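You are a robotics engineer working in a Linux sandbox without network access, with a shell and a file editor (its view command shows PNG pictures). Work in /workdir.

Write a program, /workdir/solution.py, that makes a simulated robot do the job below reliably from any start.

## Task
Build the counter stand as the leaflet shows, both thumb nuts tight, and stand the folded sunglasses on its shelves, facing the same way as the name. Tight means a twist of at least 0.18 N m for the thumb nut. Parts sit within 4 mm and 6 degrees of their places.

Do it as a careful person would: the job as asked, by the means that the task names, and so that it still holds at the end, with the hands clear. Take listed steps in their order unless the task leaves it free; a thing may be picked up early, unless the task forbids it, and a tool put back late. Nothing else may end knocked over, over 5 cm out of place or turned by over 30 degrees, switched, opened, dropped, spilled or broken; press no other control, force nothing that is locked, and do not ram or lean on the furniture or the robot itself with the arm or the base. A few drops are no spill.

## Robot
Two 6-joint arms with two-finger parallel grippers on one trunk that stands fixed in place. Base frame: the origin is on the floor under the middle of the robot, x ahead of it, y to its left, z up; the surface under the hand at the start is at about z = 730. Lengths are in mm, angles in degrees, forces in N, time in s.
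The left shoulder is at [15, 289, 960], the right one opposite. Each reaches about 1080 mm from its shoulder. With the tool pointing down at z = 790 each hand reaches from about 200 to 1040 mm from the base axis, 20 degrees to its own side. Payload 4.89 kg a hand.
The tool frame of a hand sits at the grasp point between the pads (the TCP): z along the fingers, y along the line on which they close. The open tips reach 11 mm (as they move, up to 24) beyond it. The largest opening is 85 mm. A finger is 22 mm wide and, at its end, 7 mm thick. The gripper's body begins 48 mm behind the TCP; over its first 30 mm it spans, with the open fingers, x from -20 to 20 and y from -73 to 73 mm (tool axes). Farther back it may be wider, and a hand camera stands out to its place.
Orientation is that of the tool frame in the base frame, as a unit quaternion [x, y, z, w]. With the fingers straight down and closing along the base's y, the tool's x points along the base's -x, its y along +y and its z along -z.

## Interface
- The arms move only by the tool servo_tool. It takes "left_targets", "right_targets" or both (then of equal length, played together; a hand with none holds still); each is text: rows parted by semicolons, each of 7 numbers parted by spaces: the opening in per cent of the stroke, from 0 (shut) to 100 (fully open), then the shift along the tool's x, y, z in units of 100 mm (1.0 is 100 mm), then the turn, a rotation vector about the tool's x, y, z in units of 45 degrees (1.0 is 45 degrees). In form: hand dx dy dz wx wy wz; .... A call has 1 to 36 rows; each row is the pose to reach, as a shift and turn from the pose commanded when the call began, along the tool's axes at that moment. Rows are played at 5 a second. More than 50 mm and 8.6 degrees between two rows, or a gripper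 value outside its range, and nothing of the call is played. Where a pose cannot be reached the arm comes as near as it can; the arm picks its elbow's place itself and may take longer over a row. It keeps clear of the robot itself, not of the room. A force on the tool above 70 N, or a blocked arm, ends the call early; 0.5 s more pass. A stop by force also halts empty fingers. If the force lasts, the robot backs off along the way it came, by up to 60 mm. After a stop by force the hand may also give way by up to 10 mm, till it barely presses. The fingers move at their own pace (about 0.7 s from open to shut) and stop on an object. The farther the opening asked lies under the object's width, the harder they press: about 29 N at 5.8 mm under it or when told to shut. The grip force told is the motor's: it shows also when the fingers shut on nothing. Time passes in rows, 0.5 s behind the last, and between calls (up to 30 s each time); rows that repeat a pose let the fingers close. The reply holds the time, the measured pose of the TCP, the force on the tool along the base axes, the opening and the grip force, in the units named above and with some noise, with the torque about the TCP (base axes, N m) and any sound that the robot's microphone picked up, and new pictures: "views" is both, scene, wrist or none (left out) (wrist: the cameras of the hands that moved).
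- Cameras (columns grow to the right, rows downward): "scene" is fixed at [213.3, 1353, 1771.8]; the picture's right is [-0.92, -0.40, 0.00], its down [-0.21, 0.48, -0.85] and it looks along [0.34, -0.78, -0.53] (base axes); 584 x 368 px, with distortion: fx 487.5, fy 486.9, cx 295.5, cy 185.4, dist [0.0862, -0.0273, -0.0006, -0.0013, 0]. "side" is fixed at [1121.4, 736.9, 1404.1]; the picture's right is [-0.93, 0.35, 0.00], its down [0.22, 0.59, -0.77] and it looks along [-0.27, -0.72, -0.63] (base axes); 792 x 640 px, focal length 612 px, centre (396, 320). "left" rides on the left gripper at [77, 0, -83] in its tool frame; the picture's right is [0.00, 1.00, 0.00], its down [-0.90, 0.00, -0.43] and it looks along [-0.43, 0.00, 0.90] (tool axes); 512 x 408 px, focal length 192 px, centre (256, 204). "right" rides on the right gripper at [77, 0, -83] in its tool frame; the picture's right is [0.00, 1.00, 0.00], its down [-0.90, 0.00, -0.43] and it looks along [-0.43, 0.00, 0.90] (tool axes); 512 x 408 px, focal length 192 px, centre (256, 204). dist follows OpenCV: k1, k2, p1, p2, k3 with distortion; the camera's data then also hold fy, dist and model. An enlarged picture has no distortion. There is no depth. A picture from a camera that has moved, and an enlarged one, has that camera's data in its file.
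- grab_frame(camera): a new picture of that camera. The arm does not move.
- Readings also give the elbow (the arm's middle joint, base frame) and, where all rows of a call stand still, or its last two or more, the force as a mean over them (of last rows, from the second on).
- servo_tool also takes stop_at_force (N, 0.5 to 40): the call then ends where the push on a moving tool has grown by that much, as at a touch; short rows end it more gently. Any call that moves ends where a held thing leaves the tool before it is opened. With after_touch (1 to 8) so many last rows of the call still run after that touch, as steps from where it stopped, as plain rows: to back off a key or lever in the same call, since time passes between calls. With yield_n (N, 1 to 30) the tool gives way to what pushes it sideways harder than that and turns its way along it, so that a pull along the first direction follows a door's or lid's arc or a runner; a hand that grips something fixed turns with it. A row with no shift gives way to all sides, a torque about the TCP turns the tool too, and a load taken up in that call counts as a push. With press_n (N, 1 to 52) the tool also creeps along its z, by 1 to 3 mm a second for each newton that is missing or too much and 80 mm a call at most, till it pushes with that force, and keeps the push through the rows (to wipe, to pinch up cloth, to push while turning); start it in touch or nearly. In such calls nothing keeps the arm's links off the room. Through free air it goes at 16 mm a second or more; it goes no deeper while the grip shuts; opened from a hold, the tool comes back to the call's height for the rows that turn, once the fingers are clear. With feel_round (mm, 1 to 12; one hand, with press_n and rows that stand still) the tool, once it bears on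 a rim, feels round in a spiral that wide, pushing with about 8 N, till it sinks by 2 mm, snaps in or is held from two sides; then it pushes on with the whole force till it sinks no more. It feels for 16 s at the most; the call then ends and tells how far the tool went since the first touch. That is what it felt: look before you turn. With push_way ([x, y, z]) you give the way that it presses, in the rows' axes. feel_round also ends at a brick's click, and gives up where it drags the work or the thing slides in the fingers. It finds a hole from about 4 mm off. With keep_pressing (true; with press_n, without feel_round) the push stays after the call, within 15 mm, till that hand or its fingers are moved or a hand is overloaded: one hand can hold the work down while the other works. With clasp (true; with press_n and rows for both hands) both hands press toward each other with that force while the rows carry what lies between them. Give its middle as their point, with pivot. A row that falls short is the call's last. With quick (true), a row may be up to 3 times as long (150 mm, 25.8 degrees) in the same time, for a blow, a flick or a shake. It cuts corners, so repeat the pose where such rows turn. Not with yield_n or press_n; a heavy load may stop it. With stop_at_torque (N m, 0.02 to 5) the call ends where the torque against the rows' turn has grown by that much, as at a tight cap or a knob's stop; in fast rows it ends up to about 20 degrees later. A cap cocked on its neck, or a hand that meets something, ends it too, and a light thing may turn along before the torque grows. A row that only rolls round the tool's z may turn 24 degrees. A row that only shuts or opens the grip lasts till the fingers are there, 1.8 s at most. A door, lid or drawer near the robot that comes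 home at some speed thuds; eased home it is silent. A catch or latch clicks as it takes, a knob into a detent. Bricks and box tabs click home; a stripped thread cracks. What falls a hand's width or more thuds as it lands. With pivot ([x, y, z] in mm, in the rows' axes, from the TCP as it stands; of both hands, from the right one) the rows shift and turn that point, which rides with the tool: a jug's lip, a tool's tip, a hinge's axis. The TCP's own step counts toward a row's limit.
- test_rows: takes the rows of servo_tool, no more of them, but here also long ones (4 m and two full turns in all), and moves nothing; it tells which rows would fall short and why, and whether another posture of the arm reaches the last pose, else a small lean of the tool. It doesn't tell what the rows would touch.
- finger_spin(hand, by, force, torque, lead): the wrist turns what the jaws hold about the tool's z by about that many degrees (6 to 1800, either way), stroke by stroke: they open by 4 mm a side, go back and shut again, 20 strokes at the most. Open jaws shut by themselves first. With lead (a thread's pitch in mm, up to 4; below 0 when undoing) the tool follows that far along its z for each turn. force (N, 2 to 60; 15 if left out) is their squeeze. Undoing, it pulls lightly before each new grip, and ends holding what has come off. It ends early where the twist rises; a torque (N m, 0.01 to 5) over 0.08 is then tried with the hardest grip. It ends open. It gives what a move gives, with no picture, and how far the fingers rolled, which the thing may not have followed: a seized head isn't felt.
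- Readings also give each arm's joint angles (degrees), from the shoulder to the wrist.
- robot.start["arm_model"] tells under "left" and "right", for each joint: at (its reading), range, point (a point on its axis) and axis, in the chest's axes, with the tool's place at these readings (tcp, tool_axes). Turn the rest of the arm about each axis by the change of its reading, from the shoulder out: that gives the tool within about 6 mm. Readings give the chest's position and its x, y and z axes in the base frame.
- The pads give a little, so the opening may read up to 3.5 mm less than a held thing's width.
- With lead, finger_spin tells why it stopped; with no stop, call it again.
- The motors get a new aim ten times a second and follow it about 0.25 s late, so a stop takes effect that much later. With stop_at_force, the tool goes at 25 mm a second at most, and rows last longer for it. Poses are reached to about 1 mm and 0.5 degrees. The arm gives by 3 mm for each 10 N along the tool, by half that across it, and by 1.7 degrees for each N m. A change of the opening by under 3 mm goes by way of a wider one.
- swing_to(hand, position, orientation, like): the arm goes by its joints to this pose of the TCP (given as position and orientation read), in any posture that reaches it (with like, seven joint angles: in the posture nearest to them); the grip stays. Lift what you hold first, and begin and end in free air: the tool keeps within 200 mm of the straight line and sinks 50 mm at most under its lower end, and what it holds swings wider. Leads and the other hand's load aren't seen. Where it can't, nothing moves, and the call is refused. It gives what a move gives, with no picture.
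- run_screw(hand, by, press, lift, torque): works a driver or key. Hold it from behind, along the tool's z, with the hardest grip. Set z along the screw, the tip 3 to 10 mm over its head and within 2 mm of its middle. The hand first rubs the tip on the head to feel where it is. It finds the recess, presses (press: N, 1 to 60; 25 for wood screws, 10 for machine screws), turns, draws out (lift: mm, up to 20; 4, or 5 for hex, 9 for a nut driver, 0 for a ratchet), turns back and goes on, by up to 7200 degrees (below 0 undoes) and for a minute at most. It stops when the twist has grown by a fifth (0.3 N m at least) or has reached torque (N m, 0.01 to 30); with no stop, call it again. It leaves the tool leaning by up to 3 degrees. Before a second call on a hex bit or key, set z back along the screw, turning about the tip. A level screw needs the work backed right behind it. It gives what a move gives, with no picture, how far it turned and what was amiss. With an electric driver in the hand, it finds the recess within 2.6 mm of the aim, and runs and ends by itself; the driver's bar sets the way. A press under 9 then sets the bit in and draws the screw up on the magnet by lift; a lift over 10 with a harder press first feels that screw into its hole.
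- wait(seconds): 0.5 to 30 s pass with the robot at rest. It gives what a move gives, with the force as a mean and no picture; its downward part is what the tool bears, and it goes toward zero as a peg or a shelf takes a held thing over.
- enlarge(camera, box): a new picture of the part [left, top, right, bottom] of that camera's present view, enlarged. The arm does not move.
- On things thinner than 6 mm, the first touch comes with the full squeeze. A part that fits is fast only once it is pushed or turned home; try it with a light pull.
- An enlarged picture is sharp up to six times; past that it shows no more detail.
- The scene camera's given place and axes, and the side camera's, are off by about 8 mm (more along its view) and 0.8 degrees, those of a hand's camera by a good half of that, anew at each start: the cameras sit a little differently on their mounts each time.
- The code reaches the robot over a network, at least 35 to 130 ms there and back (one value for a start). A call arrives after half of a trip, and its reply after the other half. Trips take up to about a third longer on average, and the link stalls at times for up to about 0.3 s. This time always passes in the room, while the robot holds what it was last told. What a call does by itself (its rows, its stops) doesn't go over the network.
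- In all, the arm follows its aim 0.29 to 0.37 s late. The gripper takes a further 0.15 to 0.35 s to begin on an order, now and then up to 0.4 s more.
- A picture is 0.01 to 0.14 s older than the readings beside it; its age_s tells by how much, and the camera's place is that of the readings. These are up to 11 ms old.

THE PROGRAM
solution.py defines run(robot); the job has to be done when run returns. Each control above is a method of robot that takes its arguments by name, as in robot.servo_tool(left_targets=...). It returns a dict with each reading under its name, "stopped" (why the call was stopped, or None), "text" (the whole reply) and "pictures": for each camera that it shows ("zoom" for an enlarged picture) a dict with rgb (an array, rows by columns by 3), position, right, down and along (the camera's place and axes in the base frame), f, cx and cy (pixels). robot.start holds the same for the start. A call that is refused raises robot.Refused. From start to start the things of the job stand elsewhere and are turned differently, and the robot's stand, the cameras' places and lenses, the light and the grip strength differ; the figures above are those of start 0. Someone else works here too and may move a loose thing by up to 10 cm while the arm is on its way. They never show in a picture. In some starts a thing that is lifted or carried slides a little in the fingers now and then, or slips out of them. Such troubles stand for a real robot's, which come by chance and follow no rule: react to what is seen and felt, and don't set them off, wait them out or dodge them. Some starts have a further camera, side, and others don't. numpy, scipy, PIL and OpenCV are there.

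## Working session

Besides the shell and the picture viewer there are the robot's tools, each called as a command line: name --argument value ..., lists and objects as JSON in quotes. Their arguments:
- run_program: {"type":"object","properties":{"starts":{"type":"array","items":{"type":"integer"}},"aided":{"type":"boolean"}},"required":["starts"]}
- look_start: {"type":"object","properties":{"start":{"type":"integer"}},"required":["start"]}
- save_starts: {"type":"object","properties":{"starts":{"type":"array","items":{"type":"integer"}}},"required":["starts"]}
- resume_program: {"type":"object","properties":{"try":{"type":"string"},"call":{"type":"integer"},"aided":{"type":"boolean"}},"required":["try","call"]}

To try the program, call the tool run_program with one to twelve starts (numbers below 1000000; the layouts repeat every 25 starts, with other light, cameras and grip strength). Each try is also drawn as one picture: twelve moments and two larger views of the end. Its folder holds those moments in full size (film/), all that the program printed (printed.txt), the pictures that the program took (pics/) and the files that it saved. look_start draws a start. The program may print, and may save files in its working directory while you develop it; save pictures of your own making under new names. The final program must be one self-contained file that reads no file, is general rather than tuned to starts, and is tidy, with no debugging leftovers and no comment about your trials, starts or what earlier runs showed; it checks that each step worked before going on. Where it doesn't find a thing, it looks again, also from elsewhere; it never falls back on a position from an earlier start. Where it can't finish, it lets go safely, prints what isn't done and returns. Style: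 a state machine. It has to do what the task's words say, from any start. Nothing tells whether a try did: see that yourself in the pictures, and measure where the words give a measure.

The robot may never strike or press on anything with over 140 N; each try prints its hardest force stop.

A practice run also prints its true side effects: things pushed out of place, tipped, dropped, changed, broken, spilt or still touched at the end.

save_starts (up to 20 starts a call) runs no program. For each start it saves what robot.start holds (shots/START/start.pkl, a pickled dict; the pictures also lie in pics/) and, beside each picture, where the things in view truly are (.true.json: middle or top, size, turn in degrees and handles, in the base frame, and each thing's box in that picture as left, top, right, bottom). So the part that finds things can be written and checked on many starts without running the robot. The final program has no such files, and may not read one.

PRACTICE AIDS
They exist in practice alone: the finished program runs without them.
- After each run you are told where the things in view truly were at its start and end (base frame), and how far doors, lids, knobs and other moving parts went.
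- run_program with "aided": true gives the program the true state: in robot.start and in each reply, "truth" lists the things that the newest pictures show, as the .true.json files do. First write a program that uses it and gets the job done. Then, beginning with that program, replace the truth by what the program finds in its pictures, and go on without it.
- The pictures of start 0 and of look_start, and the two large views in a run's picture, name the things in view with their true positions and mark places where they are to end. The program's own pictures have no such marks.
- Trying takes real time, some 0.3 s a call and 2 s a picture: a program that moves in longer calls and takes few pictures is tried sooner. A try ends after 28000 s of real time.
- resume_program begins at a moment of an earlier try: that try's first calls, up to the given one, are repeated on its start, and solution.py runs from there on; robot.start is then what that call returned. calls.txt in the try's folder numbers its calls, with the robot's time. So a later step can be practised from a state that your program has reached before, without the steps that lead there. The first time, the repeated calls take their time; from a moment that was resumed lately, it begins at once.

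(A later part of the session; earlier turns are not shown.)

```bash
cd /workdir && cat src/e_plan.py
```

```text
# ---------------------------------------------------------------------------- planning

STAND_OFF = 85.0
HOVER = 16.0


class Trouble(Exception):
    """Something did not go as planned."""


class NoWay(Trouble):
    """The arm can't get there."""


@functools.cache
def hand_boxes(opening):
    """The gripper, with a margin round all but its pads."""
    boxes = gripper_boxes(opening)
    return np.concatenate([boxes[:2], grown(boxes[2:], 3)])


def hands_of(grips, opened=False, releasing=False):
    return np.array([hand_boxes(grip.opening(releasing) if opened else grip.width) for grip in grips])


def visit_costs(arm, poses, grips, obstacles, rise, releasing=False):
    """What it costs the arm to take a part from, or leave it at, each pose by each grip (inf: it can't)."""
    tools = poses[:, None] @ tools_of(grips)
    shut, opened = hands_of(grips), hands_of(grips, True, releasing)
    stages = [(tools, shut), (along(Z, rise) @ tools, shut)]
    stages += [(tools @ along(Z, -back), opened) for back in (0, 25, 55, STAND_OFF)]
    joints, margins = arm.solve(np.array([stage for stage, _ in stages]))
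    margin = np.where(np.ptp(joints[..., 5], axis=0) < 90, margins.min(0), -1)
    room = np.where(margin > 0, 10.0, -1.0)
    for (_, hands), stage in zip(stages, joints):
        live = np.nonzero(room > 1.2)
        if len(live[0]):
            room[live] = np.minimum(room[live], clearance(arm.boxes(stage[live], hands[live[1]]), obstacles, 10))
    lean = np.degrees(np.arccos(np.clip(-tools[..., 2, 2], -1, 1)))
    costs = 0.6 * (lean / 60) ** 2 + 1.5 * np.maximum(0, 1 - margin / 20) ** 2 + 0.5 * (1 - room / 10) ** 2
    return np.where(room > 1.2, costs, np.inf)


def joint_path(arm, corners, spacing=10.0):
    """Joint angles along straight legs in joint space, about `spacing` of hand travel apart."""
    path = [corners[:1]]
    for start, end in zip(corners, corners[1:]):
        travel = np.radians(np.abs(end - start)) @ (900, 900, 550, 350, 300, 150)
        path.append(np.linspace(start, end, int(travel / spacing / 2) + 2)[1:])
    return np.concatenate(path)


def route(arm, start, goal, hand, obstacles, table):
    """A free way in joint space, and the room along it: out into free air, across, and in again."""
    low_things = np.concatenate([obstacles, [box((500, 1500), 1200, (0, table + 45))]])

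    def ways_out(joints, wanted):
        tool = arm.links(joints)[0]
        inward = unit((arm.base - place_of(tool)) * (1, 1, 0))
        shifts = np.array([up * Z + back * inward for up in (0, 30, 70, 120, 180, 250) for back in (0, 30, 80, 160)])
        ends, margins = arm.solve(np.concatenate([frame(shifts) @ tool, tool @ along(Z, [-50, -110])]))
        costs = np.r_[length(shifts), 50, 110]
        usable = (margins > -2) & (np.abs(ends[:, 5] - joints[5]) < 90)
        usable[usable] = clearance(arm.boxes(ends[usable], hand), low_things, wanted) >= wanted
        least = min(clearance(arm.boxes(joints, hand), obstacles, wanted) - 2, wanted - 2)
        return [(cost, end) for cost, end in zip(costs[usable], ends[usable])
                if clearance(arm.boxes(joint_path(arm, np.array([joints, end])), hand), obstacles, wanted).min() > least]

    def free(corners, wanted):
        path = joint_path(arm, np.array(corners), 20)
        return clearance(arm.boxes(path, hand), low_things, wanted).min() > wanted - 3

    for wanted in (35, 18, 8):
        pairs = sorted(itertools.product(ways_out(start, wanted), ways_out(goal, wanted)), key=lambda p: p[0][0] + p[1][0])
        trials = [[first, last] for (_, first), (_, last) in pairs[:100:3] + pairs[100::12]]
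        trials += [[first, (first + last) / 2 + (0, -up, bend, bend - up, 0, 0), last]
                   for up, bend in ((15, 0), (30, 10), (45, 35)) for (_, first), (_, last) in pairs[::max(1, len(pairs) // 6)]]
        for corners in trials:
            if (np.array(corners) < JOINT_HIGH + 2).all() and free(corners, wanted):
                path = joint_path(arm, np.array([start, *corners, goal]), 4)
                return path, clearance(arm.boxes(path, hand), obstacles, 35)
    raise NoWay(f"the {arm.name} arm finds no free way")


def viewpoints(arm, target, points, obstacles, screens, slants, distances, prefer=None):
    """Tool frames from which the arm's camera sees the points round `target`, the best first."""
    options = np.array(list(itertools.product(range(0, 360, 20), slants, distances, range(0, 360, 45))), float)
    heading, slant, distance, roll = options.T
    rays = frame(target) @ about(Z, heading) @ about(Y, 180 - slant)
    cameras = rays @ along(Z, -distance) @ about(Z, roll) @ about(X, -12)
    tools = cameras @ inv(CAMERA_MOUNT)
    joints, margins = arm.solve(tools)
    live = (margins > 6) & (tools[:, 2, 2] < 0.1)
    live[live] = clearance(arm.boxes(joints[live], hand_boxes(STROKE)), obstacles, 40) >= 40
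    tools, joints, eyes = tools[live], joints[live], place_of(cameras[live])
    spots, index = np.unique(eyes.round(1), axis=0, return_inverse=True)
    unseen = hidden(spots, points, screens, 3).mean(1)[index]
    costs = 6 * unseen + np.abs(joints - arm.joints).max(1) / 200 + np.maximum(0, 1 - margins[live] / 25)
    costs += (distance[live] - distances[0]) / 300 + np.abs(slant[live] - slants[0]) / 50
    if prefer:
        costs += prefer(unit(target - eyes), tools)
    return tools[np.argsort(costs)]


def stroke_range(arm, axis, grip, obstacles):
    """The angles about the axis between which the hand can turn a nut, the more anticlockwise one first."""
    angles = np.arange(-150, 151, 5)
    joints, margins = arm.solve(axis @ about(Z, angles) @ grip.tool)
    free = (margins > 2) & (clearance(arm.boxes(joints, hand_boxes(grip.opening(True))), obstacles, 2) > 1)
    high = np.min(angles[~free & (angles > 0)], initial=155) - 5
    low = np.max(angles[~free & (angles < 0)], initial=-155) + 5
    if high - low < 30:
        raise NoWay(f"the {arm.name} arm has no room to turn the nut")
    spare = max(0, high - low - 150) // 2
    return high - spare, low + spare


@dataclass(eq=False)
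class Plan:
    """How a part gets on: who holds it and how, and to which pose it goes for what."""
    cost: float
    arm: Arm
    grip: Grip
    action: str
    pose: np.ndarray
    next_grip: Grip = None


def best_of(plans):
    return min(filter(None, plans), key=lambda plan: plan.cost, default=None)


def cheapest(grips, costs, count):
    order = [i for i in np.argsort(costs)[:count] if np.isfinite(costs[i])]
    return [grips[i] for i in order], costs[order]


def spread(grips, costs, count):
    """Cheap grips that differ from one another."""
    grips, costs = cheapest(grips, costs, len(grips))
    tools, chosen = tools_of(grips), []
    handicap = np.zeros(len(grips))
    for _ in range(min(count, len(grips))):
        chosen.append(np.argmin(costs + handicap))
        distance, angle = apart(tools[chosen[-1]], tools)
        handicap = np.maximum(handicap, 1.5 * np.exp(-distance / 40 - angle / 30))
        handicap[chosen] = np.inf
    return [grips[i] for i in chosen], costs[chosen]


class Planner:
    """Finds the way of one thing to its seat: straight, from hand to hand, or by way of the table."""

    def __init__(self, cell, thing, step):
        self.cell, self.thing, self.step, self.shape = cell, thing, step, thing.shape
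        self.obstacles = cell.obstacles(thing)
        self.seats = cell.foot.pose @ step.seat @ self.shape.turns
        if self.shape is MIRROR:
            self.seats = np.concatenate(along(Z, [0, 8, 16, 24, 32])[:, None] @ self.seats)
        self.drops = self.seats[:, 2, 3] - self.seats[0, 2, 3]

    def seating(self, arm, grips):
        """The cost of seating the thing by each grip, and the seat that goes with it."""
        costs = np.concatenate([
            visit_costs(arm, self.seats[self.drops == drop], grips, self.obstacles, self.step.entry + HOVER - drop, True)
            + drop / 3 for drop in np.unique(self.drops)])
        if self.shape is NUT:
            turned = [np.roll(costs, notches, 0) for notches in range(6)]
            costs = np.max(turned[:4], 0) + 0.4 * np.isinf(turned[4:]).sum(0)
        return costs.min(0) + [grip.cost for grip in grips], self.seats[costs.argmin(0)]

    def endings(self):
        """For each arm, good grips by which it can seat the thing, with their costs."""
        return {arm: spread(self.shape.grips, self.seating(arm, self.shape.grips)[0], 24) for arm in self.cell.arms}

    def picks(self, grips):
        """For each arm, those of the grips by which it can take the thing, with their costs."""
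        if not grips:
            return {}
        if self.shape is NUT:
            grips = [replace(grip, tool=turn @ grip.tool) for turn in self.shape.turns for grip in grips]
        taken, pose = [grip.taken() for grip in grips], self.thing.pose[None]
        skews = length(turn_of(np.array([grip.skew for grip in grips])))
        costs = {arm: visit_costs(arm, pose, taken, self.obstacles, self.thing.rise)[0] + (skews > 0) + skews / 15
                 for arm in self.cell.arms}
        return {arm: cheapest(grips, costs[arm], len(grips)) for arm in costs if np.isfinite(costs[arm]).any()}

    def askew_grips(self):
        """Grips turned off the part's faces, for what is too far away to take squarely."""
        grips = []
        for grip in self.shape.grips:
            closing = (self.thing.pose @ grip.tool)[:3, 1]
            axes = [Z] + [unit(np.cross(Z, closing))] * (self.shape is BOARD)
            if (self.thing.pose @ grip.tool)[2, 2] < -0.4:
                for axis, angle in itertools.product(axes, (-32, -22, -12, 12, 22, 32)):
                    skew = frame(grip.spot, self.thing.pose[:3, :3].T @ axis * angle) @ frame(np.negative(grip.spot))
                    grips.append(replace(grip, skew=skew, slack=16 + abs(angle) * 0.9))
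        return self.shape.admitted(grips)

    def from_table(self):
        plan = self.onward(self.picks(self.shape.grips))
        if (plan is None or plan.cost > 6) and not self.thing.carrier:
            plan = best_of([plan, self.onward(self.picks(self.askew_grips()))])
        return plan

    def onward(self, holds):
        """The best plan from any of the holds: {arm: (grips, costs so far)}."""
        plans = []
        for arm, (grips, costs) in holds.items():
            ends, seats = self.seating(arm, grips)
            best = np.argmin(costs + ends)
            if np.isfinite(ends[best]):
                plans.append(Plan(costs[best] + ends[best], arm, grips[best], "seat", seats[best]))
        if min((plan.cost for plan in plans), default=np.inf) > 3 and not self.shape.tall:
            plans.append(self.by_table(holds))
        if min((plan.cost for plan in plans if plan), default=np.inf) > (3 if self.shape.tall else 9):
            plans.append(self.by_hand(holds))
        return best_of(plans)

    def by_table(self, holds):
        spots = self.cell.free_spots(self.thing)
        if not len(spots) or not holds:
            return None
        onward = np.full(len(spots), np.inf)
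        for arm, (grips, costs) in self.endings.items():
            if grips:
                onward = np.minimum(onward, (visit_costs(arm, spots, grips, self.obstacles, 20) + costs).min(1))
        plans = []
        for arm, (grips, costs) in holds.items():
            grips, costs = spread(grips, costs + [min(grip.cost, 0.6) for grip in grips], 12)
            total = visit_costs(arm, spots, grips, self.obstacles, 20, True) + costs + onward[:, None] + 1.5
            spot, grip = np.unravel_index(total.argmin(), total.shape)
            if np.isfinite(total.min()):
                plans.append(Plan(total.min(), arm, grips[grip], "put down", spots[spot]))
        return best_of(plans)

    def by_hand(self, holds):
        def sweep(grips):
            opened = hands_of(grips, True)
            return tools_of(grips)[:, None] @ np.concatenate([along(Z, -back) @ opened for back in (0, 25, 55)], 1)

        pairs = []
        for giver, (grips, costs) in holds.items():
            taker = self.cell.other(giver)
            grips, costs = spread(grips, costs + [grip.cost / 2 for grip in grips], 60)
            shut, swept = tools_of(grips)[:, None] @ hands_of(grips), sweep(grips)
            for end, end_cost in zip(*self.endings[taker]):
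                room = np.minimum(clearance(shut, sweep([end])[0], 15),
                                  clearance(swept, end.tool @ hand_boxes(end.width), 15))
                pairs += [(cost + end_cost + 2 * (1 - gap / 15) ** 2, giver, grip, end)
                          for cost, gap, grip in zip(costs, room, grips) if gap > 4]
        places = [(x, y, self.cell.table + z) for x, z in ((560, 230), (680, 300)) for y in (-120, 0, 120)]
        poses = (frame(places)[:, None] @ about(Z, np.arange(0, 360, 20)) @ frame(-self.shape.middle)).reshape(-1, 4, 4)
        poses = poses[clearance(poses[:, None] @ self.shape.hull, self.obstacles, 50) >= 50]
        plans = []
        for cost, giver, grip, end in sorted(pairs, key=lambda pair: pair[0])[:80:2]:
            taker = self.cell.other(giver)
            costs = (visit_costs(giver, poses, [grip], self.obstacles, 0) + visit_costs(taker, poses, [end], self.obstacles, 0))[:, 0]
            for index in np.argsort(costs)[:min(4, np.isfinite(costs).sum())]:
                backs = along(Z, [0, -STAND_OFF])
                first, second = (arm.boxes(arm.solve(poses[index] @ hold.tool @ backs)[0], hand_boxes(hold.opening()))
                                 for arm, hold in ((giver, grip), (taker, end)))
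                if min(clearance(a[:, :6], np.concatenate(b), 40).min() for a, b in ((first, second), (second, first))) >= 40:
                    plans.append(Plan(cost + costs[index] / 2 + 1.5, giver, grip, "hand over", poses[index], end))
                    break
            if len(plans) >= 5:
                break
        return best_of(plans)
```

```bash
cd /workdir && cat src/f_cell.py dev/log.py
```

```text
# ---------------------------------------------------------------------------- the robot in its cell

STRAIGHT_DOWN = about(Y, 180)
HOLD_DOUBT = np.array([4, 1, 3, 1.2, 5, 1.2])


class Cell(Scene):
    """The robot among the things, and its basic moves."""

    def __init__(self, robot):
        super().__init__()
        self.robot = robot
        self.arms = [Arm("left", robot.start), Arm("right", robot.start)]
        self.at_rest = True

    def other(self, arm):
        return self.arms[arm is self.arms[0]]

    def obstacles(self, *without):
        room = [box((450, 1600), 1200, (self.table - 100, self.table)), TRUNK]
        return np.concatenate([room] + [thing.hull for thing in self.things if thing not in without])

    def free_spots(self, thing, count=120):
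        """Poses on the table at which the thing can be put down with room round it."""
        grid = [(x, y, self.table) for x in range(520, 900, 30) for y in range(-560, 560, 30)
                if cv2.pointPolygonTest(self.table_outline, (x, y), True) > 40]
        poses = frame(grid)[:, None] @ about(Z, np.arange(0, 360, 20)) @ frame(-thing.shape.middle * (1, 1, 0))
        poses = poses.reshape(-1, 4, 4)
        bounds = box(*zip(thing.shape.corners.min(0), thing.shape.corners.max(0)))
        room = clearance(poses[:, None] @ bounds, self.obstacles(thing)[2:], 70)
        mixing = np.random.default_rng(0).uniform(0, 20, len(poses))
        order = np.argsort(0.05 * np.abs(poses[:, 0, 3] - 740) + mixing - room)
        return poses[order[room[order] > 20][:count]]

    def call(self, control, **arguments):
        reply = getattr(self.robot, control)(**arguments)
        self.at_rest = control != "servo_tool"
        for arm in self.arms:
            if f"{arm.name}_position" in reply:
                arm.read(reply)
        for arm in self.arms:
            if arm.load:
                arm.load.pose = arm.tool @ inv(arm.hold)
                if not arm.holding:
                    raise Trouble(f"the {arm.load.name} slipped out of the hand")
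        return reply

    def play(self, arm, tools, opening=None, **options):
        """Plays tool frames as rows. Tells why the arm stopped early, if it did."""
        if opening is not None:
            arm.opening = opening
        while len(tools):
            steps = inv(arm.command) @ tools
            wide = np.nonzero(length(turn_of(steps)) > 160)[0]
            count = min([36, len(tools), *wide[:1]])
            rows = np.column_stack([np.full(count, arm.opening / STROKE * 100),
                                    place_of(steps[:count]) / 100, turn_of(steps[:count]) / 45])
            text = "; ".join(" ".join(f"{value:.6f}" for value in row) for row in rows)
            stopped = self.call("servo_tool", **{f"{arm.name}_targets": text}, **options)["stopped"]
            if stopped or "press_n" in options:
                arm.command = arm.tool
                return stopped
            arm.command, tools = tools[count - 1], tools[count:]
        return None

    def glide(self, arm, tool, step=25.0, **options):
        """A straight move."""
        distance, angle = apart(arm.command, tool)
        count = int(max(distance / step, angle / 6)) + 1
        return self.play(arm, blend(arm.command, tool, np.arange(1, count + 1) / count), **options)

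    def set_fingers(self, arm, opening):
        self.play(arm, arm.command[None], opening)

    def settle(self, arm, tool, within=0.4, tries=4):
        """Goes to a tool frame close by in free air, and trims the pose till it reads right."""
        for _ in range(tries):
            arm.command = blend(arm.command, arm.tool, 0.7)
            if self.glide(arm, tool, 12, stop_at_force=15):
                raise Trouble(f"the {arm.name} hand met something")
            if close(arm.tool, tool, within, 0.7 * within):
                break

    def travel(self, arm, tool, opening=None):
        """Takes the arm, and what it holds, through free air to a tool frame."""
        (start, goal), (_, margin) = arm.solve(np.array([arm.command, tool]))
        if margin < -3:
            raise NoWay(f"the {arm.name} arm can't reach the pose")
        hand = [hand_boxes(round(arm.width))]
        if arm.load:
            hand.append(inv(arm.hold) @ arm.load.shape.hull)
        if opening is not None and abs(opening - arm.width) > 1:
            hand.append(hand_boxes(opening))
        obstacles = np.concatenate([self.obstacles(arm.load), grown(self.other(arm).body(), 5)])
        path, room = route(arm, start, goal, np.concatenate(hand), obstacles, self.table)
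        tools = arm.links(path)[0]
        distance, angle = apart(tools[:-1], tools[1:])
        pace = np.clip(np.minimum(room[:-1], room[1:]) / 30, 0.3, 1)
        effort = np.r_[0, np.cumsum(np.maximum(distance / 46, angle / 8) / pace + 1e-6)]
        marks = np.linspace(0, effort[-1], int(effort[-1]) + 2)[1:]
        rows = arm.links(np.column_stack([np.interp(marks, effort, joint) for joint in path.T]))[0]
        stopped = self.play(arm, np.concatenate([rows, [tool]]), opening)
        missed = apart(arm.tool, tool)[0]
        arm.command = blend(arm.command, arm.tool, 0.6 if missed < 6 else 1)
        if stopped or missed > 12:
            raise Trouble(f"the {arm.name} arm did not arrive")

    def park(self, *arms):
        for arm in arms:
            home = frame((arm.base[0] + 380, arm.base[1] + 60 * arm.side, self.table + 330)) @ STRAIGHT_DOWN
            if not arm.load and not close(arm.tool, home, 20, 10):
                self.travel(arm, home, STROKE)

    def look(self, arm, points, margin=0.12):
        """A picture of the arm's camera, enlarged to what it takes to show the points."""
        if not self.at_rest:
            self.call("wait", seconds=0.5)
        local = carry(inv(arm.tool @ CAMERA_MOUNT), points)
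        pixels = np.clip(FOCAL * local[:, :2] / np.maximum(local[:, 2:], 1) + FRAME_SIZE / 2, 0, FRAME_SIZE)
        share = np.clip((np.ptp(pixels, axis=0) / FRAME_SIZE).max() * (1 + 2 * margin), 1 / 6, 1)
        half = FRAME_SIZE * share / 2
        middle = np.clip((pixels.min(0) + pixels.max(0)) / 2, half, FRAME_SIZE - half)
        reply = self.call("enlarge", camera=arm.name, box=[round(v) for v in (*(middle - half), *(middle + half))])
        screens = np.concatenate([arm.body()[6:-3], self.other(arm).body()])
        picture = Picture(reply["pictures"]["zoom"], arm, screens)
        arm.offsets.append(place_of(picture.tool) - place_of(arm.reading))
        return picture

    def observe(self, arm, points, slants, distances, prefer=None, avoid=()):
        """Takes the arm's empty hand to where its camera sees the points. Tells whether it got there."""
        obstacles = np.concatenate([self.obstacles(), self.other(arm).body(), *avoid])
        screens = np.concatenate([self.other(arm).body(), self.solids()])
        for tool in viewpoints(arm, points.mean(0), points, obstacles, screens, slants, distances, prefer)[:40:8]:
            try:
                self.travel(arm, tool, STROKE)
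                return True
            except NoWay:
                continue
        return False

    def view(self, points, slants, distances, prefer=None):
        """Pictures of the points from each free hand that can get a view of them."""
        pictures = []
        for arm in self.arms:
            if not arm.load and self.observe(arm, points, slants, distances, prefer):
                pictures.append(self.look(arm, points))
                self.park(arm)
        return pictures

    def sweep(self, aside):
        """Pictures of the whole table, from places that lie `aside` of the usual ones."""
        pictures = []
        for arm, lanes in zip(self.arms, ((330, 60), (-480, -200))):
            for y, (x, pitch) in itertools.product(() if arm.load else lanes, ((700, 26), (760, 53))):
                camera = frame((x - abs(aside) / 2, y + aside, self.table + 470)) @ about(Y, 180 - pitch) @ about(Z, 90)
                try:
                    self.travel(arm, camera @ inv(CAMERA_MOUNT), STROKE)
                except NoWay:
                    continue
                pictures.append(self.look(arm, carry(camera, np.array([(-72, -97, 100), (72, 17, 100)])), 0))
            self.park(arm)
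        return pictures

    def close_in(self, arm, tool):
        """Brings the open fingers round a thing."""
        self.settle(arm, tool @ along(Z, -STAND_OFF), 1.5, 1)
        self.settle(arm, tool @ along(Z, -26), 0.7, 3)
        if self.glide(arm, tool, stop_at_force=8) and not close(arm.tool, tool, 3, 3):
            raise Trouble(f"the {arm.name} hand met something")

    def clasp(self, arm, thing, grip):
        """Shuts the fingers on a thing; on sunglasses only lightly."""
        for opening in np.arange(grip.width - 2, 5, -3.1) if "glasses" in thing.name else [0]:
            self.set_fingers(arm, opening)
            if arm.squeeze > 7:
                break
        if not arm.holding or abs(arm.width - grip.width) > 6:
            raise Trouble(f"the fingers did not find the {thing.name}")
        miss = place_of(inv(thing.pose @ grip.taken().tool) @ arm.tool) * (1, 0, 1)
        arm.load, arm.grip, arm.hold = thing, replace(grip, skew=frame()), grip.tool @ frame(miss)

    def let_go(self, arm):
        arm.load = None
        self.set_fingers(arm, arm.grip.opening(releasing=True))
        self.glide(arm, arm.command @ along(Z, -STAND_OFF), 20)

    def measure_hold(self, arm, pictures):
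        """Measures how the held thing sits between the fingers."""
        thing, tool = arm.load, next(picture.tool for picture in pictures if picture.arm is arm)
        fits = []
        for scale in (1, (3, 1, 3, 1, 3, 1)):
            guess = Guess(thing.shape, tool @ inv(arm.hold), tool @ along(Z, 8), HOLD_DOUBT * scale)
            fits.append(self.measure(guess, pictures, thing))
        fit = fits[1] if fits[1].agreement > fits[0].agreement + 0.05 else fits[0]
        if fit.agreement > 0.05:
            arm.hold = inv(fit.pose) @ tool
            thing.pose = arm.tool @ inv(arm.hold)

    def hover(self, arm, pose, entry, spot):
        """Holds the load over a pose that it is to enter, and looks at it and at the spot with both cameras."""
        thing, observer = arm.load, self.other(arm)
        self.travel(arm, along(Z, entry + HOVER) @ pose @ arm.hold)
        points = np.concatenate([thing.corners, spot + 14 * CUBE])
        ways = pose @ arm.hold @ along(Z, [0, -STAND_OFF])
        room = arm.boxes(arm.solve(ways)[0], hand_boxes(arm.grip.opening()))
        across = 0.65 if thing.shape is NUT else 1
        self.observe(observer, points, (62, 50, 75), 200 + thing.shape.radius + np.array([0, 90, 200]),
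                     lambda rays, _: 2 * np.abs(across - np.abs(unit(rays * (1, 1, 0)) @ arm.tool[:3, 1])), room)
        pictures = [self.look(hand, points) for hand in self.arms]
        self.measure_hold(arm, pictures)
        return pictures

    def lower(self, arm, mouth, seat, entry, force, slack):
        """Lowers the load through the mouth to within `slack` of its seat, feeling for the way where it catches."""
        def height():
            return arm.load.pose[2, 3] - seat[2, 3]

        self.settle(arm, along(Z, entry + 5) @ mouth @ arm.hold)
        caught = entry > 20 and self.glide(arm, along(Z, entry - 8) @ mouth @ arm.hold, stop_at_force=force)
        for _ in range(3):
            if not caught:
                self.glide(arm, along(Z, -6) @ seat @ arm.hold, stop_at_force=force)
            if height() > slack and force > 5:
                down = arm.command[:3, :3].T @ -Z
                self.play(arm, np.array([arm.command] * 2), press_n=8, feel_round=3, push_way=down.tolist())
            if height() <= slack:
                return
            caught = entry < 40 or height() > entry - 6
        self.glide(arm, along(Z, entry + HOVER - height()) @ arm.command, 12)
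        raise Trouble(f"the {arm.load.name} does not go down to its place")

    def set_down(self, arm, pose, entry=0):
        self.hover(arm, pose, entry, place_of(pose))
        self.lower(arm, pose, pose, entry, 6 if entry else 3, 5)
        self.let_go(arm)
        self.park(self.other(arm))



import pickle,time,traceback,builtins,sys
np.set_printoptions(precision=1,suppress=True,linewidth=190)
NM={'concrete foot':'foot','drilled block':'block','grooved upright':'upright','long maple post':'long post','short maple post':'short post','mirror panel':'mirror','name board':'board','small shelf':'shelf','thumb nut':'nut','sample sunglasses':'glasses'}
NAME={id(v):k for k,v in SHAPES.items()}; NAME[id(STUD)]='stud'; NAME[id(PADS)]='pads'
class Dev(Job):
    truth=[]; cases=[]; pics={}; t=0; state=''; notes=[]; quiet=False
    def work(self):
        for n in 'survey align_cameras choose read_name approach take carry_on put_down put_back hand_over mount tighten release inspect search recover give_up'.split():
            def wrap(f,n=n):
                def g():
                    self.state=n; c0=time.process_time()
                    if n not in('choose','carry_on'): print('%4.0f %s %s'%(self.t,n.upper(),self.step.name if self.step else ''))
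                    if n in('put_back','search','recover','give_up'): self.notes.append('%.0f %s %s'%(self.t,n,self.step.name if self.step else ''))
                    try: return f()
                    except (Trouble,self.robot.Refused) as e: self.notes.append('%.0f %s: %s'%(self.t,n,str(e)[:90])); raise
                    finally:
                        p=self.plan
                        if n in('choose','carry_on') and p: print('     plan',self.step.name,p.arm.name,p.action,'%.1f'%p.cost,'spot',p.grip.spot,'w',p.grip.width,'skew %.0f'%length(turn_of(p.grip.skew)),'lean %.0f'%np.degrees(np.arccos(np.clip(-p.grip.tool[2,2],-1,1))),'cpu %.0f'%(time.process_time()-c0))
                        if n in('survey','align_cameras'): print('     cam',[a.camera_error.round(2).tolist() for a in self.arms],'foot',[t.pose[:3,3] for t in self.named('foot')],len(self.things))
                g.__name__=n; return g
            setattr(self,n,wrap(getattr(self,n)))
        super().work()
    def call(self,control,**a):
        R=self.robot; me=self
        class P:
            Refused=R.Refused
            def __getattr__(s,k):
                def f(**a):
                    r=getattr(R,k)(**a); me.t=r.get('t',me.t)
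                    if r.get('pictures') and r.get('truth') is not None: me.truth=[t for t in r['truth'] if t['name'] in NM]
                    h='left' if 'left_targets' in a else 'right'
                    snd=[l for l in r['text'].split('\n') if 'heard' in l]
                    if snd: me.notes.append('%.0f %s %s'%(me.t,me.state,snd[0]))
                    if r.get('stopped') or snd or 'press_n' in a or (me.state=='tighten' and 'stop_at_torque' in a):
                        A=me.arms[h=='right']; z=''
                        if me.step and me.state in('mount','tighten') and A.hold is not None:
                            T=frame(r[h+'_position'],np.degrees(Rotation.from_quat(r[h+'_orientation']).as_rotvec())); d=inv(me.seat(me.step))@T@inv(A.hold if A.load else A.grip.tool); z='at %s %.0f'%(place_of(d),turn_of(d)[2])
                        print('       >',(r.get('stopped') or '-').split('hand): ')[-1][:48],*snd,z,'F',np.array(r[h+'_force']),'tz',r[h+'_torque'][2],'w',r[h+'_gripper_width'],r[h+'_finger_force'],{k:v for k,v in a.items() if k.startswith(('stop','press'))})
                    return r
                return f
        self.robot=P()
        try: return super().call(control,**a)
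        finally: self.robot=R
    def look(self,arm,points,margin=.12):
        p=super().look(arm,points,margin); p.n=len(self.pics); p.truth=self.truth
        self.pics[p.n]=dict(png=cv2.imencode('.png',p.rgb)[1],arm=arm.name,screens=p.screens,mount=p.mount,focal=p.focal,centre=p.centre,truth=self.truth,t=self.t)
        return p
    def clasp(self,arm,thing,grip):
        try: super().clasp(arm,thing,grip)
        finally: print('     clasp w',arm.width,arm.squeeze,'F',arm.force)
    def vs(self,shape,pose,pictures):
        n=NAME[id(shape)].replace('orange ','').replace('white ',''); c=[t for p in pictures for t in p.truth if NM[t['name']]==n]
        if not c: return ''
        mid=carry(pose,(shape.middle*(1,n!='glasses',1))[None])[0]; t=min(c[::-1],key=lambda t:round(length(t['centre']-mid),1))
        return '| true %s yaw %.0f tilt %d'%((t['centre']-mid),(t['yaw']-np.degrees(np.arctan2(pose[1,0],pose[0,0]))+180)%360-180,t['tilt'])
    def keep(self,kind,shape,pictures,without,fit,**kw):
        self.cases.append(dict(kind=kind,state=self.state,t=self.t,shape=NAME[id(shape)],pics=[p.n for p in pictures],things=[(t.name,t.pose.copy(),t in without) for t in self.things],
            cams={a.name:(a.camera_error.copy(),a.table_tone) for a in self.arms},outline=self.table_outline,fit=dict(fit.__dict__),**kw))
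        return '     #%d %s %s q%.2f a%.2f s%.2f'%(len(self.cases)-1,kind,NAME[id(shape)],fit.quality,fit.agreement,fit.sight)
    def measure(self,guess,pictures,*without):
        f=super().measure(guess,pictures,*without); d=inv(guess.pivot)@f.pose@inv(guess.pose)@guess.pivot
        s=self.keep('measure',guess.shape,pictures,without,f,guess=(guess.pose,guess.pivot,guess.doubt))
        if self.state not in('survey','align_cameras'): print(s,'shift',place_of(d),turn_of(d),self.vs(guess.shape,f.pose,pictures))
        return f
    def find(self,shape,pictures,*without,**kw):
        f=super().find(shape,pictures,*without,**kw); print(self.keep('find',shape,pictures,without,f,**kw),'at',place_of(f.pose),'up',f.pose[2,:3],self.vs(shape,f.pose,pictures)); return f
    def calibrate(self,pictures):
        ok=super().calibrate(pictures); self.keep('calibrate',FOOT,pictures,[],Fit(self.foot.pose)); print('     calibrated',ok,self.vs(FOOT,self.foot.pose,pictures)); return ok
    def lettering(self,*a):
        v=super().lettering(*a); print('     lettering %.2f'%v); return v
def run(robot):
    j=Dev(robot)
    try: j.work()
    except Exception: print(traceback.format_exc()[-1500:])
    pickle.dump((j.cases,j.pics),open('cases.pkl','wb'))
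    print(' '*2000+'\nt=%.0f done %d/12'%(j.t,len(j.done)),*j.notes[:22],sep='\n')
```

```bash
cd /workdir && cat src/g_job.py
```

```text
# ---------------------------------------------------------------------------- the job

SNUG, TIGHT = 0.1, 0.26
ROUNDS = 10


class Job(Cell):
    """The state machine: each state does its work and returns the next one."""

    def __init__(self, robot):
        super().__init__(robot)
        self.done, self.tight, self.first_pictures = {}, [], []
        self.step = self.thing = self.plan = self.origin = self.last_seen = None
        self.name_read = False
        self.rounds = 0

    def work(self):
        state = self.survey
        while state:
            try:
                state = state()
            except (Trouble, self.robot.Refused) as trouble:
                print(f"{state.__name__}: {trouble}")
                self.rounds += 1
                state = self.recover if self.rounds < ROUNDS else self.give_up

    @property
    def holder(self):
        return next((arm for arm in self.arms if arm.load), None)

    def seat(self, step):
        return self.foot.pose @ step.seat

    def seated(self, thing):
        """The thing as it would be in the present step's seat."""
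        return Thing(thing.name, self.seat(self.step), self.foot, self.step.entry + 5)

    def sits(self, thing, step, height=3):
        misses = inv(self.seat(step)) @ thing.pose @ thing.shape.turns
        x, y, z = place_of(misses[0])
        return np.hypot(x, y) < 6 and abs(z) < height and length(turn_of(misses)).min() < (15 if thing.shape is NUT else 7)

    def survey(self):
        """Finds the table and everything on it."""
        self.things, pictures = [], self.first_pictures
        for arm in self.arms:
            self.find_pads(self.look(arm, carry(arm.tool, PADS.corners)))
        for aside in (0, 70, -70):
            pictures += self.sweep(aside)
            self.find_table(pictures)
            for name in ("easel", "foot"):
                self.discover(name, pictures)
            if self.named("foot") and self.calibrate(pictures):
                for name in SHAPES:
                    self.discover(name, pictures, 1 if aside >= 0 else None)
                if not any(self.lacking(step.name) for step in STEPS):
                    break
        if not self.named("foot"):
            raise Trouble("the foot is not to be seen")
        return self.align_cameras

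    def align_cameras(self):
        """Takes close pictures of the foot from all sides, to learn how the hand cameras are mounted."""
        points, pictures = carry(self.foot.pose, FOOT.corners * (0.8, 1, 1)), self.first_pictures
        for arm in self.arms:
            tools = [STRAIGHT_DOWN]
            for slants, distance in (((10, 0, 20), 230), ((40, 30), 260), ((25, 10), 170), ((40, 30), 260), ((25, 10), 170)):
                def novel(_, options):
                    return -np.minimum(apart(options[:, None], np.array(tools))[1].min(1), 100) / 40

                if self.observe(arm, points, slants, (distance, distance + 60), novel):
                    pictures.append(self.look(arm, points))
                    tools.append(arm.tool)
            self.park(arm)
        if not self.calibrate(pictures):
            raise Trouble("the pictures of the foot do not agree")
        self.step = STEPS[0]
        return self.choose

    def choose(self):
        """Goes on to the first open step, and plans the way of its part."""
        for self.step in (step for step in STEPS if step not in self.done):
            things = [thing for thing in self.named(self.step.name) if thing not in self.done.values()]
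            things = [thing for thing in things if thing.carrier is self.foot] or things
            if not things:
                return self.give_up
            if self.sits(things[0], self.step) and (things[0].shape is not NUT or things[0] in self.tight):
                self.done[self.step], self.rounds = things[0], 0
                continue
            if things[0].shape is BOARD and not self.name_read:
                self.thing = things[0]
                return self.read_name
            plans = {Planner(self, thing, self.step).from_table(): thing for thing in things}
            self.plan = best_of(plans)
            self.rounds += 1
            if not self.plan or self.rounds >= ROUNDS:
                return self.give_up
            self.thing = plans[self.plan]
            return self.approach
        return self.inspect

    def read_name(self):
        """Finds out which side of the board bears the name."""
        board = self.thing
        self.park(*self.arms)
        for distance in (260, 340, 200):
            pictures = self.view(board.corners, (55, 45, 65), distance + np.array([0, 100, 220]),
                                 lambda rays, _: 4 * (1 - np.abs(rays @ board.pose[:3, 1])))
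            if not self.relocate(board, pictures):
                return self.miss(board)
            front, back = (self.lettering(board, pose, pictures) for pose in board.pose @ about(Z, [0, 180]))
            if abs(front - back) > 0.3:
                board.pose, self.name_read = board.pose @ about(Z, 180 * (back > front)), True
                return self.choose
        raise Trouble("the name can't be made out")

    def approach(self):
        """Brings the open hand before the part and looks whether it is still there."""
        arm, grip, thing = self.plan.arm, self.plan.grip, self.thing
        self.park(self.other(arm))
        self.travel(arm, thing.pose @ grip.taken().tool @ along(Z, -STAND_OFF), grip.opening())
        planned = thing.pose
        if not self.relocate(thing, [self.look(arm, np.concatenate([thing.corners, place_of(planned) + 35 * CUBE]))]):
            return self.miss(thing)
        if thing.shape is NUT:
            thing.pose = frame(place_of(thing.pose) - place_of(planned)) @ planned
        return self.take if close(thing.pose, planned, 7, 5) else self.choose

    def take(self):
        """Grips the part and lifts it free."""
        arm, grip, thing = self.plan.arm, self.plan.grip, self.thing
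        self.close_in(arm, thing.pose @ grip.taken().tool)
        fit = self.measure(self.expected(thing, 2), [self.look(arm, thing.corners, 0.3)], thing)
        if fit.sight > 0.25 and (fit.agreement < 0.05 or apart(fit.pose, thing.pose)[0] > 5):
            raise Trouble(f"the {thing.name} is no longer between the fingers")
        if thing.shape is NUT and self.sits(thing, self.step, 9):
            arm.grip = grip
            return self.tighten
        self.origin = replace(thing)
        self.clasp(arm, thing, grip)
        thing.carrier, thing.rise = None, Thing.rise
        self.glide(arm, along(Z, self.origin.rise) @ arm.command, 10)
        return self.carry_on

    def carry_on(self):
        """Plans the way on for the part as it is held."""
        arm = self.holder
        self.park(self.other(arm))
        self.plan = Planner(self, self.thing, self.step).onward({arm: ([arm.grip], np.zeros(1))})
        if not self.plan:
            return self.put_back
        return {"seat": self.mount, "put down": self.put_down, "hand over": self.hand_over}[self.plan.action]

    def put_down(self):
        """Lays the part where a hand can take it afresh."""
        self.set_down(self.holder, self.plan.pose)
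        self.thing.pose = self.plan.pose
        return self.choose

    def put_back(self):
        """Returns the part to where it was taken from."""
        self.set_down(self.holder, self.origin.pose, self.origin.rise - 5 if self.origin.carrier else 0)
        self.thing.move_to(self.origin)
        return self.choose

    def hand_over(self):
        """Passes the part to the other hand."""
        giver, grip, thing = self.holder, self.plan.next_grip, self.thing
        taker = self.other(giver)
        self.travel(giver, self.plan.pose @ giver.hold)
        self.travel(taker, thing.pose @ grip.tool @ along(Z, -STAND_OFF), grip.opening())
        self.measure_hold(giver, [self.look(arm, thing.corners) for arm in self.arms])
        self.close_in(taker, thing.pose @ grip.tool)
        self.clasp(taker, thing, grip)
        self.let_go(giver)
        return self.carry_on

    def mount(self):
        """Aims the part at what it goes on, and lowers it into its seat."""
        arm, step, thing, seat = self.holder, self.step, self.thing, self.seat(self.step)
        offset = inv(seat) @ self.plan.pose
        drop, turn = offset[2, 3], about(Z, turn_of(offset)[2])
        arm.hold, arm.grip = turn @ arm.hold, replace(arm.grip, tool=turn @ arm.grip.tool)
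        pictures = self.hover(arm, along(Z, drop) @ seat, step.entry - drop, place_of(seat) + step.entry * Z)
        if thing.shape is BOARD:
            front, back = (self.lettering(thing, pose, pictures) for pose in thing.pose @ about(Z, [0, 180]))
            arm.hold = about(Z, 180 * (back > front + 0.5)) @ arm.hold
        if not close(arm.hold, arm.grip.tool, 9, 8):
            arm.grip = replace(arm.grip, tool=arm.hold)
            return self.carry_on
        mouth = self.measure_mouth(pictures)
        if "glasses" in thing.name:
            self.lower(arm, mouth, mouth, step.entry, 3, 3)
        elif thing.shape is NUT:
            self.lower(arm, mouth, mouth, step.entry, 6, 8)
            return self.tighten
        elif drop:
            self.lower(arm, along(Z, drop + 6) @ mouth, along(Z, drop + 6) @ seat, step.entry - drop - 6, 6, 2)
        else:
            self.lower(arm, mouth, seat if step.supports else mouth, step.entry, 6, 2)
        return self.release

    def measure_mouth(self, pictures):
        """The present step's seat, put where the parts that it goes on are seen to stand."""
        step, seat, shifts = self.step, self.seat(self.step), []
        for support, nominal in ([(self.done[STEPS[number]], self.seat(STEPS[number])) for number in step.supports]
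                                 or [(self.foot, self.foot.pose)]):
            guess = Guess(support.shape, nominal, nominal @ along(Z, 14), np.array([1, 1, 0.5, 1.5, 1.5, 1.5]))
            if support.shape is FOOT:
                guess = Guess(FOOT, nominal, seat, np.array([1.5, 1.5, 0.5, 0, 0, 0.3]))
            fit = self.measure(guess, pictures, support)
            if fit.sight > 0.2 and fit.agreement < 0 and fit.quality < 0.4:
                self.last_seen = place_of(seat)
                raise Trouble(f"the {support.name} is not in its place")
            shifts.append(fit.pose @ inv(nominal))
        left, right = (carry(shift @ seat, np.array([(x, 0, step.entry)]))[0]
                       for shift, x in ((shifts[0], -62), (shifts[-1], 62)))
        x = unit((right - left) * (1, 1, 0))
        mouth = frame_of_axes((left + right) / 2 - step.entry * Z, x, np.cross(Z, x), Z)
        if step.name == "nut":
            mouth = self.measure(Guess(STUD, mouth, mouth, np.array([1.5, 1.5, 0.3, 0, 0, 0])), pictures).pose
        return mouth

    def tighten(self):
        """Turns the nut stroke by stroke: lightly till it is snug, then slowly with the full grip."""
        arm = self.plan.arm
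        arm.load, grip, seat = None, arm.grip, self.seat(self.step)
        axis = seat @ about(Z, turn_of(inv(seat) @ arm.tool @ inv(grip.tool))[2])
        obstacles = np.concatenate([self.obstacles(self.thing), self.other(arm).body()])
        first, last = stroke_range(arm, axis @ along(Z, 1), grip, obstacles)

        def swing(end, pace, sink, **options):
            start = turn_of(inv(axis) @ arm.command @ inv(grip.tool))[2]
            shares = np.linspace(0, 1, int(abs(end - start) / pace) + 2)[1:]
            poses = axis @ along(Z, 2 - sink * shares) @ about(Z, start + shares * (end - start))
            return self.play(arm, poses @ grip.tool, **options)

        stops = 0
        for turned in range(0, 4500, first - last):
            self.set_fingers(arm, grip.opening(releasing=True))
            swing(first, 22, 0, quick=True)
            firm = stops or turned > 2800
            self.set_fingers(arm, 0 if firm else grip.width - 3.5)
            if not arm.holding or abs(arm.width - grip.width) > 4:
                raise Trouble("the nut is not on its post")
            stopped = (swing(last, 3, 1, stop_at_torque=TIGHT) if firm else
                       swing(last, 20, 1.5, quick=True, stop_at_torque=SNUG))
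            stops = stops + 1 if stopped else 0
            if stops == 3:
                self.tight.append(self.thing)
                return self.release
        self.thing.move_to(self.seated(self.thing))
        raise Trouble("the nut does not come tight")

    def release(self):
        """Lets go, and looks whether the part sits in its place."""
        arm, thing = self.plan.arm, self.thing
        thing.move_to(self.seated(thing))
        self.let_go(arm)
        found = self.relocate(thing, [self.look(hand, thing.corners, 0.25) for hand in self.arms])
        self.park(self.other(arm))
        return self.choose if found else self.miss(thing)

    def inspect(self):
        """Looks the finished stand over."""
        self.park(*self.arms)
        pictures = self.view(np.concatenate([thing.corners for thing in self.done.values()]), (45, 55, 35), (360, 440, 520))
        for step, thing in self.done.items():
            fit = self.measure(self.expected(thing, 2), pictures, thing)
            if fit.sight > 0.5 and not fit.plausible:
                self.step = step
                return self.miss(self.done.pop(step))
        print("The stand is built and the sunglasses stand on it.")
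        return None

    def miss(self, thing, place=None):
        print(f"the {thing.name} is not where it was expected")
        self.thing, self.last_seen = thing, place_of(thing.pose) if place is None else place
        return self.search

    def search(self):
        """Looks for a missing part round the place where it was last seen, then all over the table."""
        self.park(*self.arms)
        ring = (*self.last_seen[:2], self.table + 20) + CUBE * (120, 120, 20)
        pictures = self.view(ring, (20, 35, 5, 50), (360, 440, 520))
        for aside in (None, 0, 70):
            if aside is not None:
                pictures += self.sweep(aside)
                for base in self.named("foot") + self.named("block"):
                    self.relocate(base, pictures)
            if self.holder or self.relocate(self.thing, pictures, fallen=True):
                self.name_read &= self.thing.shape is not BOARD or bool(self.holder)
                self.last_seen = None
                return self.carry_on if self.holder else self.choose
        return self.give_up

    def recover(self):
        """Draws the empty hands back after trouble, and takes the work up again."""
        for arm in self.arms:
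            arm.command = arm.tool
            if arm.load and not arm.holding:
                thing, arm.load, self.last_seen = arm.load, None, place_of(arm.load.pose)
                places = [self.origin, self.seated(thing)]
                thing.move_to(min(places, key=lambda place: length((place_of(place.pose) - self.last_seen)[:2])))
        for arm in self.arms:
            others = np.concatenate([self.obstacles(), self.other(arm).body()])
            if not arm.load and clearance(arm.body(), others) < 25:
                self.set_fingers(arm, max(arm.opening, min(arm.width + RELEASE_SLACK, STROKE)))
                self.glide(arm, arm.command @ along(Z, -STAND_OFF), stop_at_force=15)
        if not self.step:
            return self.survey
        if self.last_seen is not None:
            return self.search
        return self.carry_on if self.holder else self.choose

    def give_up(self):
        """Puts back what is held, clears the hands and tells what is left undone."""
        for action in (self.recover, lambda: self.holder and self.put_back(), lambda: self.park(*self.arms)):
            try:
                action()
            except (Trouble, self.robot.Refused) as trouble:
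                print(f"give_up: {trouble}")
        print("Not done:", ", ".join(step.name for step in STEPS if step not in self.done) or "the last check")
        return None


def run(robot):
    Job(robot).work()
```

```bash
cd /workdir && cat dev/cl.py dev/bench.py dev/fake.py dev/ed.py
```

```text
from vl import *
ALL=dict(SHAPES,stud=STUD,pads=PADS)
NEWCAMS=pickle.load(open('/workdir/dev/newcams.pkl','rb'))
class Run:
    def __init__(s,run):
        s.C,s.raw=pickle.load(open(f'/workdir/runs/{run}/cases.pkl','rb')); s.arms={n:A(n) for n in('left','right')}; s.cache={}; s.name=run
    def pic(s,n):
        if n not in s.cache:
            if len(s.cache)>40: s.cache.clear()
            s.cache[n]=pic_of(s.raw[n],s.arms); s.cache[n].truth=s.raw[n]['truth']
        return s.cache[n]
    def case(s,i):
        c=s.C[i]; S=Scene(); S.table_outline=c['outline']; S.things=[Thing(n,p) for n,p,w in c['things']]
        for n,(e,t) in c['cams'].items(): s.arms[n].camera_error,s.arms[n].table_tone=e.copy(),t
        if s.name in NEWCAMS and c['state'] not in('survey','align_cameras'):
            for n,a in s.arms.items(): a.camera_error=NEWCAMS[s.name][n].copy()
        wo=[t for t,(n,p,w) in zip(S.things,c['things']) if w]
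        held=c['state'] in('mount','hand_over','put_down','put_back') and 'guess' in c and c['guess'][2][4]>=5
        for a in s.arms.values(): a.load=wo[0] if held else None
        g=Guess(ALL[c['shape']],*c['guess']) if 'guess' in c else None
        return S,g,[s.pic(n) for n in c['pics']],wo
NM2=dict(NM,**{'sample sunglasses':'glasses'})
def vs(name,pose,P):
    shape=ALL[name]; n=name.split()[-1] if 'glasses' in name else name; c=[t for p in P for t in p.truth if NM2[t['name']]==n]
    if not c: return None
    mid=carry(pose,(shape.middle*(1,n!='glasses',1))[None])[0]; t=min(c[::-1],key=lambda t:round(length(t['centre']-mid),1))
    return np.r_[t['centre']-mid,(t['yaw']-np.degrees(np.arctan2(pose[1,0],pose[0,0]))+180)%360-180,t['tilt']]
def show(run,idx,k=.8,cols=3,tint=False,crop=None):
    R=Run(run) if isinstance(run,str) else run; ims=[]
    for i in idx:
        S,g,P,wo=R.case(i); c=R.C[i]; sh=ALL[c['shape']]
        for p in P[:4]:
            ims.append(draw(p,[(sh,c['fit']['pose'])]+([(sh,g.pose,(0,0,255))] if g and 0 else []),k,boxes=S.solids(*wo),label='#%d %s'%(i,p.arm.name),crop=crop))
            if tint: ims.append(cv2.resize(cv2.cvtColor((p.tint(sh.colour)*255).astype(np.uint8),cv2.COLOR_GRAY2BGR),None,fx=k,fy=k))
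    mont(ims,cols)
if __name__=='__main__': show(sys.argv[1],eval(sys.argv[2]),*map(eval,sys.argv[3:]))
from cl import *
import multiprocessing as mp
def one(run):
    R=Run(run); out=[]
    for i,c in enumerate(R.C):
        if c['kind']!='measure' or c['state'] in('survey','align_cameras') or c['shape']=='stud': continue
        if not eval(FILT): continue
        S,g,P,wo=R.case(i); f=S.measure(g,P,*wo); o=c['fit']
        e,e0=vs(c['shape'],f.pose,P),vs(c['shape'],o['pose'],P)
        if e is None: continue
        out.append((run[-7:],i,c['state'],c['shape'],length(e[:3]),length(e0[:3]),f.quality,f.agreement,f.sight,o['quality'],o['agreement'],e,np.degrees(np.arccos(min(1,f.pose[2,2]))),g.doubt[0]))
    return out
FILT=sys.argv[2] if len(sys.argv)>2 else 'True'
if __name__=='__main__':
    import glob
    runs=sorted(os.path.basename(os.path.dirname(p)) for pat in sys.argv[1].split(',') for p in glob.glob('/workdir/runs/'+pat+'/cases.pkl'))
    O=sum(mp.Pool(2).map(one,runs,1),[])
    thr=float(sys.argv[3]) if len(sys.argv)>3 else 2
    for o in O:
        if o[4]>thr or o[7]<.2: print('%s #%d %-9s %-14s err %.1f (was %.1f) q%.2f a%.2f s%.2f (was q%.2f a%.2f) %s tilt %.0f doubt %.0f'%o)
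    print(len(O),'median',np.median([o[4] for o in O]),np.median([o[5] for o in O]),'>2:',sum(o[4]>2 for o in O),sum(o[5]>2 for o in O))
"""kinematic stand-in robot with mocked vision, to catch errors before a real run"""
import sys; sys.path[:0]=['/workdir','/workdir/dev']
import os,pickle,numpy as np,importlib,io,contextlib
import off
import solution as S
class Fake:
    class Refused(Exception): pass
    def __init__(s,n,slip=None):
        s.start=pickle.load(open(f'/workdir/shots/{n}/start.pkl','rb')); s.r={k:v for k,v in s.start.items() if k not in('pictures','arm_model')}; s.n=0; s.r['text']=''
        s.T={h:S.Arm(h,s.start).tool for h in('left','right')}; s.W=[(t.name,t.pose) for t in off.things(n)]+[('easel',S.frame((1020,265,730),(0,0,-92)))]; s.turned=0; s.w={}; s.slip=slip; s.worst=99
    def servo_tool(s,left_targets=None,right_targets=None,**k):
        j=s.job; h='left' if left_targets else 'right'; arm=j.arms[h=='right']; R=np.array([[float(x) for x in r.split()] for r in (left_targets or right_targets).split(';')]); assert len(R)<=36
        F=np.concatenate([[np.eye(4)],S.frame(R[:,1:4]*100,R[:,4:]*45)]); d,a=S.apart(F[:-1],F[1:]); q=3 if k.get('quick') else 1; assert d.max()<=50*q and a.max()<=8.6*q,(d.max(),a.max())
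        m=arm.solve(s.T[h]@F)[1].min()
        if m<-.5: print('   !! margin %.1f in'%m,j.state)
        s.T[h]=s.T[h]@F[-1]; s.r['t']+=.2*len(R)+.7; s.n+=1; s.r['stopped']=None; o=R[-1,0]*.85
        if arm.load and k.get('stop_at_force',99)<7:
            floor=j.seat(j.step)[2,3]+6*(j.step.name=='nut') if j.state=='mount' else j.origin.pose[2,3] if j.state in('put_back','give_up') else 730
            z=(s.T[h]@S.inv(arm.hold))[2,3]
            if z<floor: s.T[h][2,3]+=floor-z; s.r['stopped']='force'
        if 'stop_at_torque' in k:
            s.turned+=a.sum()
            if s.turned>1800: s.r['stopped']='torque'
        elif j.state!='tighten': s.turned=0
        if j.state in('take','tighten'): s.w[h]=j.plan.grip.width
        if j.state=='hand_over' and arm is not j.plan.arm: s.w[h]=j.plan.next_grip.width
        if s.slip and arm.load and j.state=='mount' and j.step.name==s.slip: s.slip=None; s.w[h]=0; s.r['stopped']='left the tool'
        w=s.w.get(h,0); s.r[h+'_gripper_width']=max(o,w); s.r[h+'_finger_force']=float(np.clip(5*(w-o),0,29))
        s.r[h+'_position']=s.T[h][:3,3].copy(); s.r[h+'_orientation']=S.Rotation.from_matrix(s.T[h][:3,:3]).as_quat()
        s.r[h+'_joint angles']=np.insert(arm.solve(s.T[h])[0],2,0)
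        return dict(s.r)
    def wait(s,seconds): s.r['t']+=seconds; return dict(s.r,stopped=None)
    def enlarge(s,camera,box):
        C=s.T[camera]@S.CAMERA_MOUNT; s.pics=getattr(s,'pics',0)+1
        return dict(text='',stopped=None,pictures={'zoom':dict(rgb=np.zeros((40,50,3),np.uint8),position=C[:3,3],right=C[:3,0],down=C[:3,1],along=C[:3,2],f=300,cx=256,cy=204)})
def find(self,shape,pictures,*w,**k):
    for n,p in f.W:
        if S.SHAPES[n] is shape and not any(t.name==n and np.allclose(t.pose,p) for t in self.things): return S.Fit(p,1,.7,1)
    return S.Fit(np.eye(4))
def measure(self,g,p,*w):
    ok=self.state!='survey' or any(S.SHAPES[n] is g.shape and S.apart(q,g.pose)[0]<5 for n,q in f.W)
    return S.Fit(g.pose,1,.7 if ok else -.3,1)
def table(self,p): self.table_outline=S.cv2.convexHull(np.float32([(600,-720),(1300,-720),(1300,520),(600,520)]))
S.Scene.find=find; S.Scene.measure=measure; S.Scene.find_table=table; S.Scene.calibrate=lambda s,p:True
S.Scene.lettering=lambda s,b,pose,p: 1. if np.allclose(pose,b.pose) else 0.
os.chdir('/tmp')
for n in eval(sys.argv[1]):
    f=Fake(n,*sys.argv[2:3]); f.job=j=S.Dev(f); j.notes=[]; j.cases=[]; j.pics={}; out=io.StringIO(); t0=S.time.time()
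    with contextlib.redirect_stdout(out):
        try: j.work()
        except Exception: j.notes.append(S.traceback.format_exc()[-1200:])
    open(f'/tmp/fake{n}.txt','w').write(out.getvalue())
    print(n,'done',len(j.done),'t %.0f calls %d pics %d cpu %.0f'%(f.r['t'],f.n,f.pics,S.time.time()-t0),j.notes[:6],[l for l in out.getvalue().split('\n') if '!!' in l][:4],flush=True)
def sub(path,*pairs):
    path='/workdir/'+path; s=open(path).read()
    for a,b in pairs:
        assert s.count(a)==1,(path,a,s.count(a))
        s=s.replace(a,b)
    open(path,'w').write(s)
```

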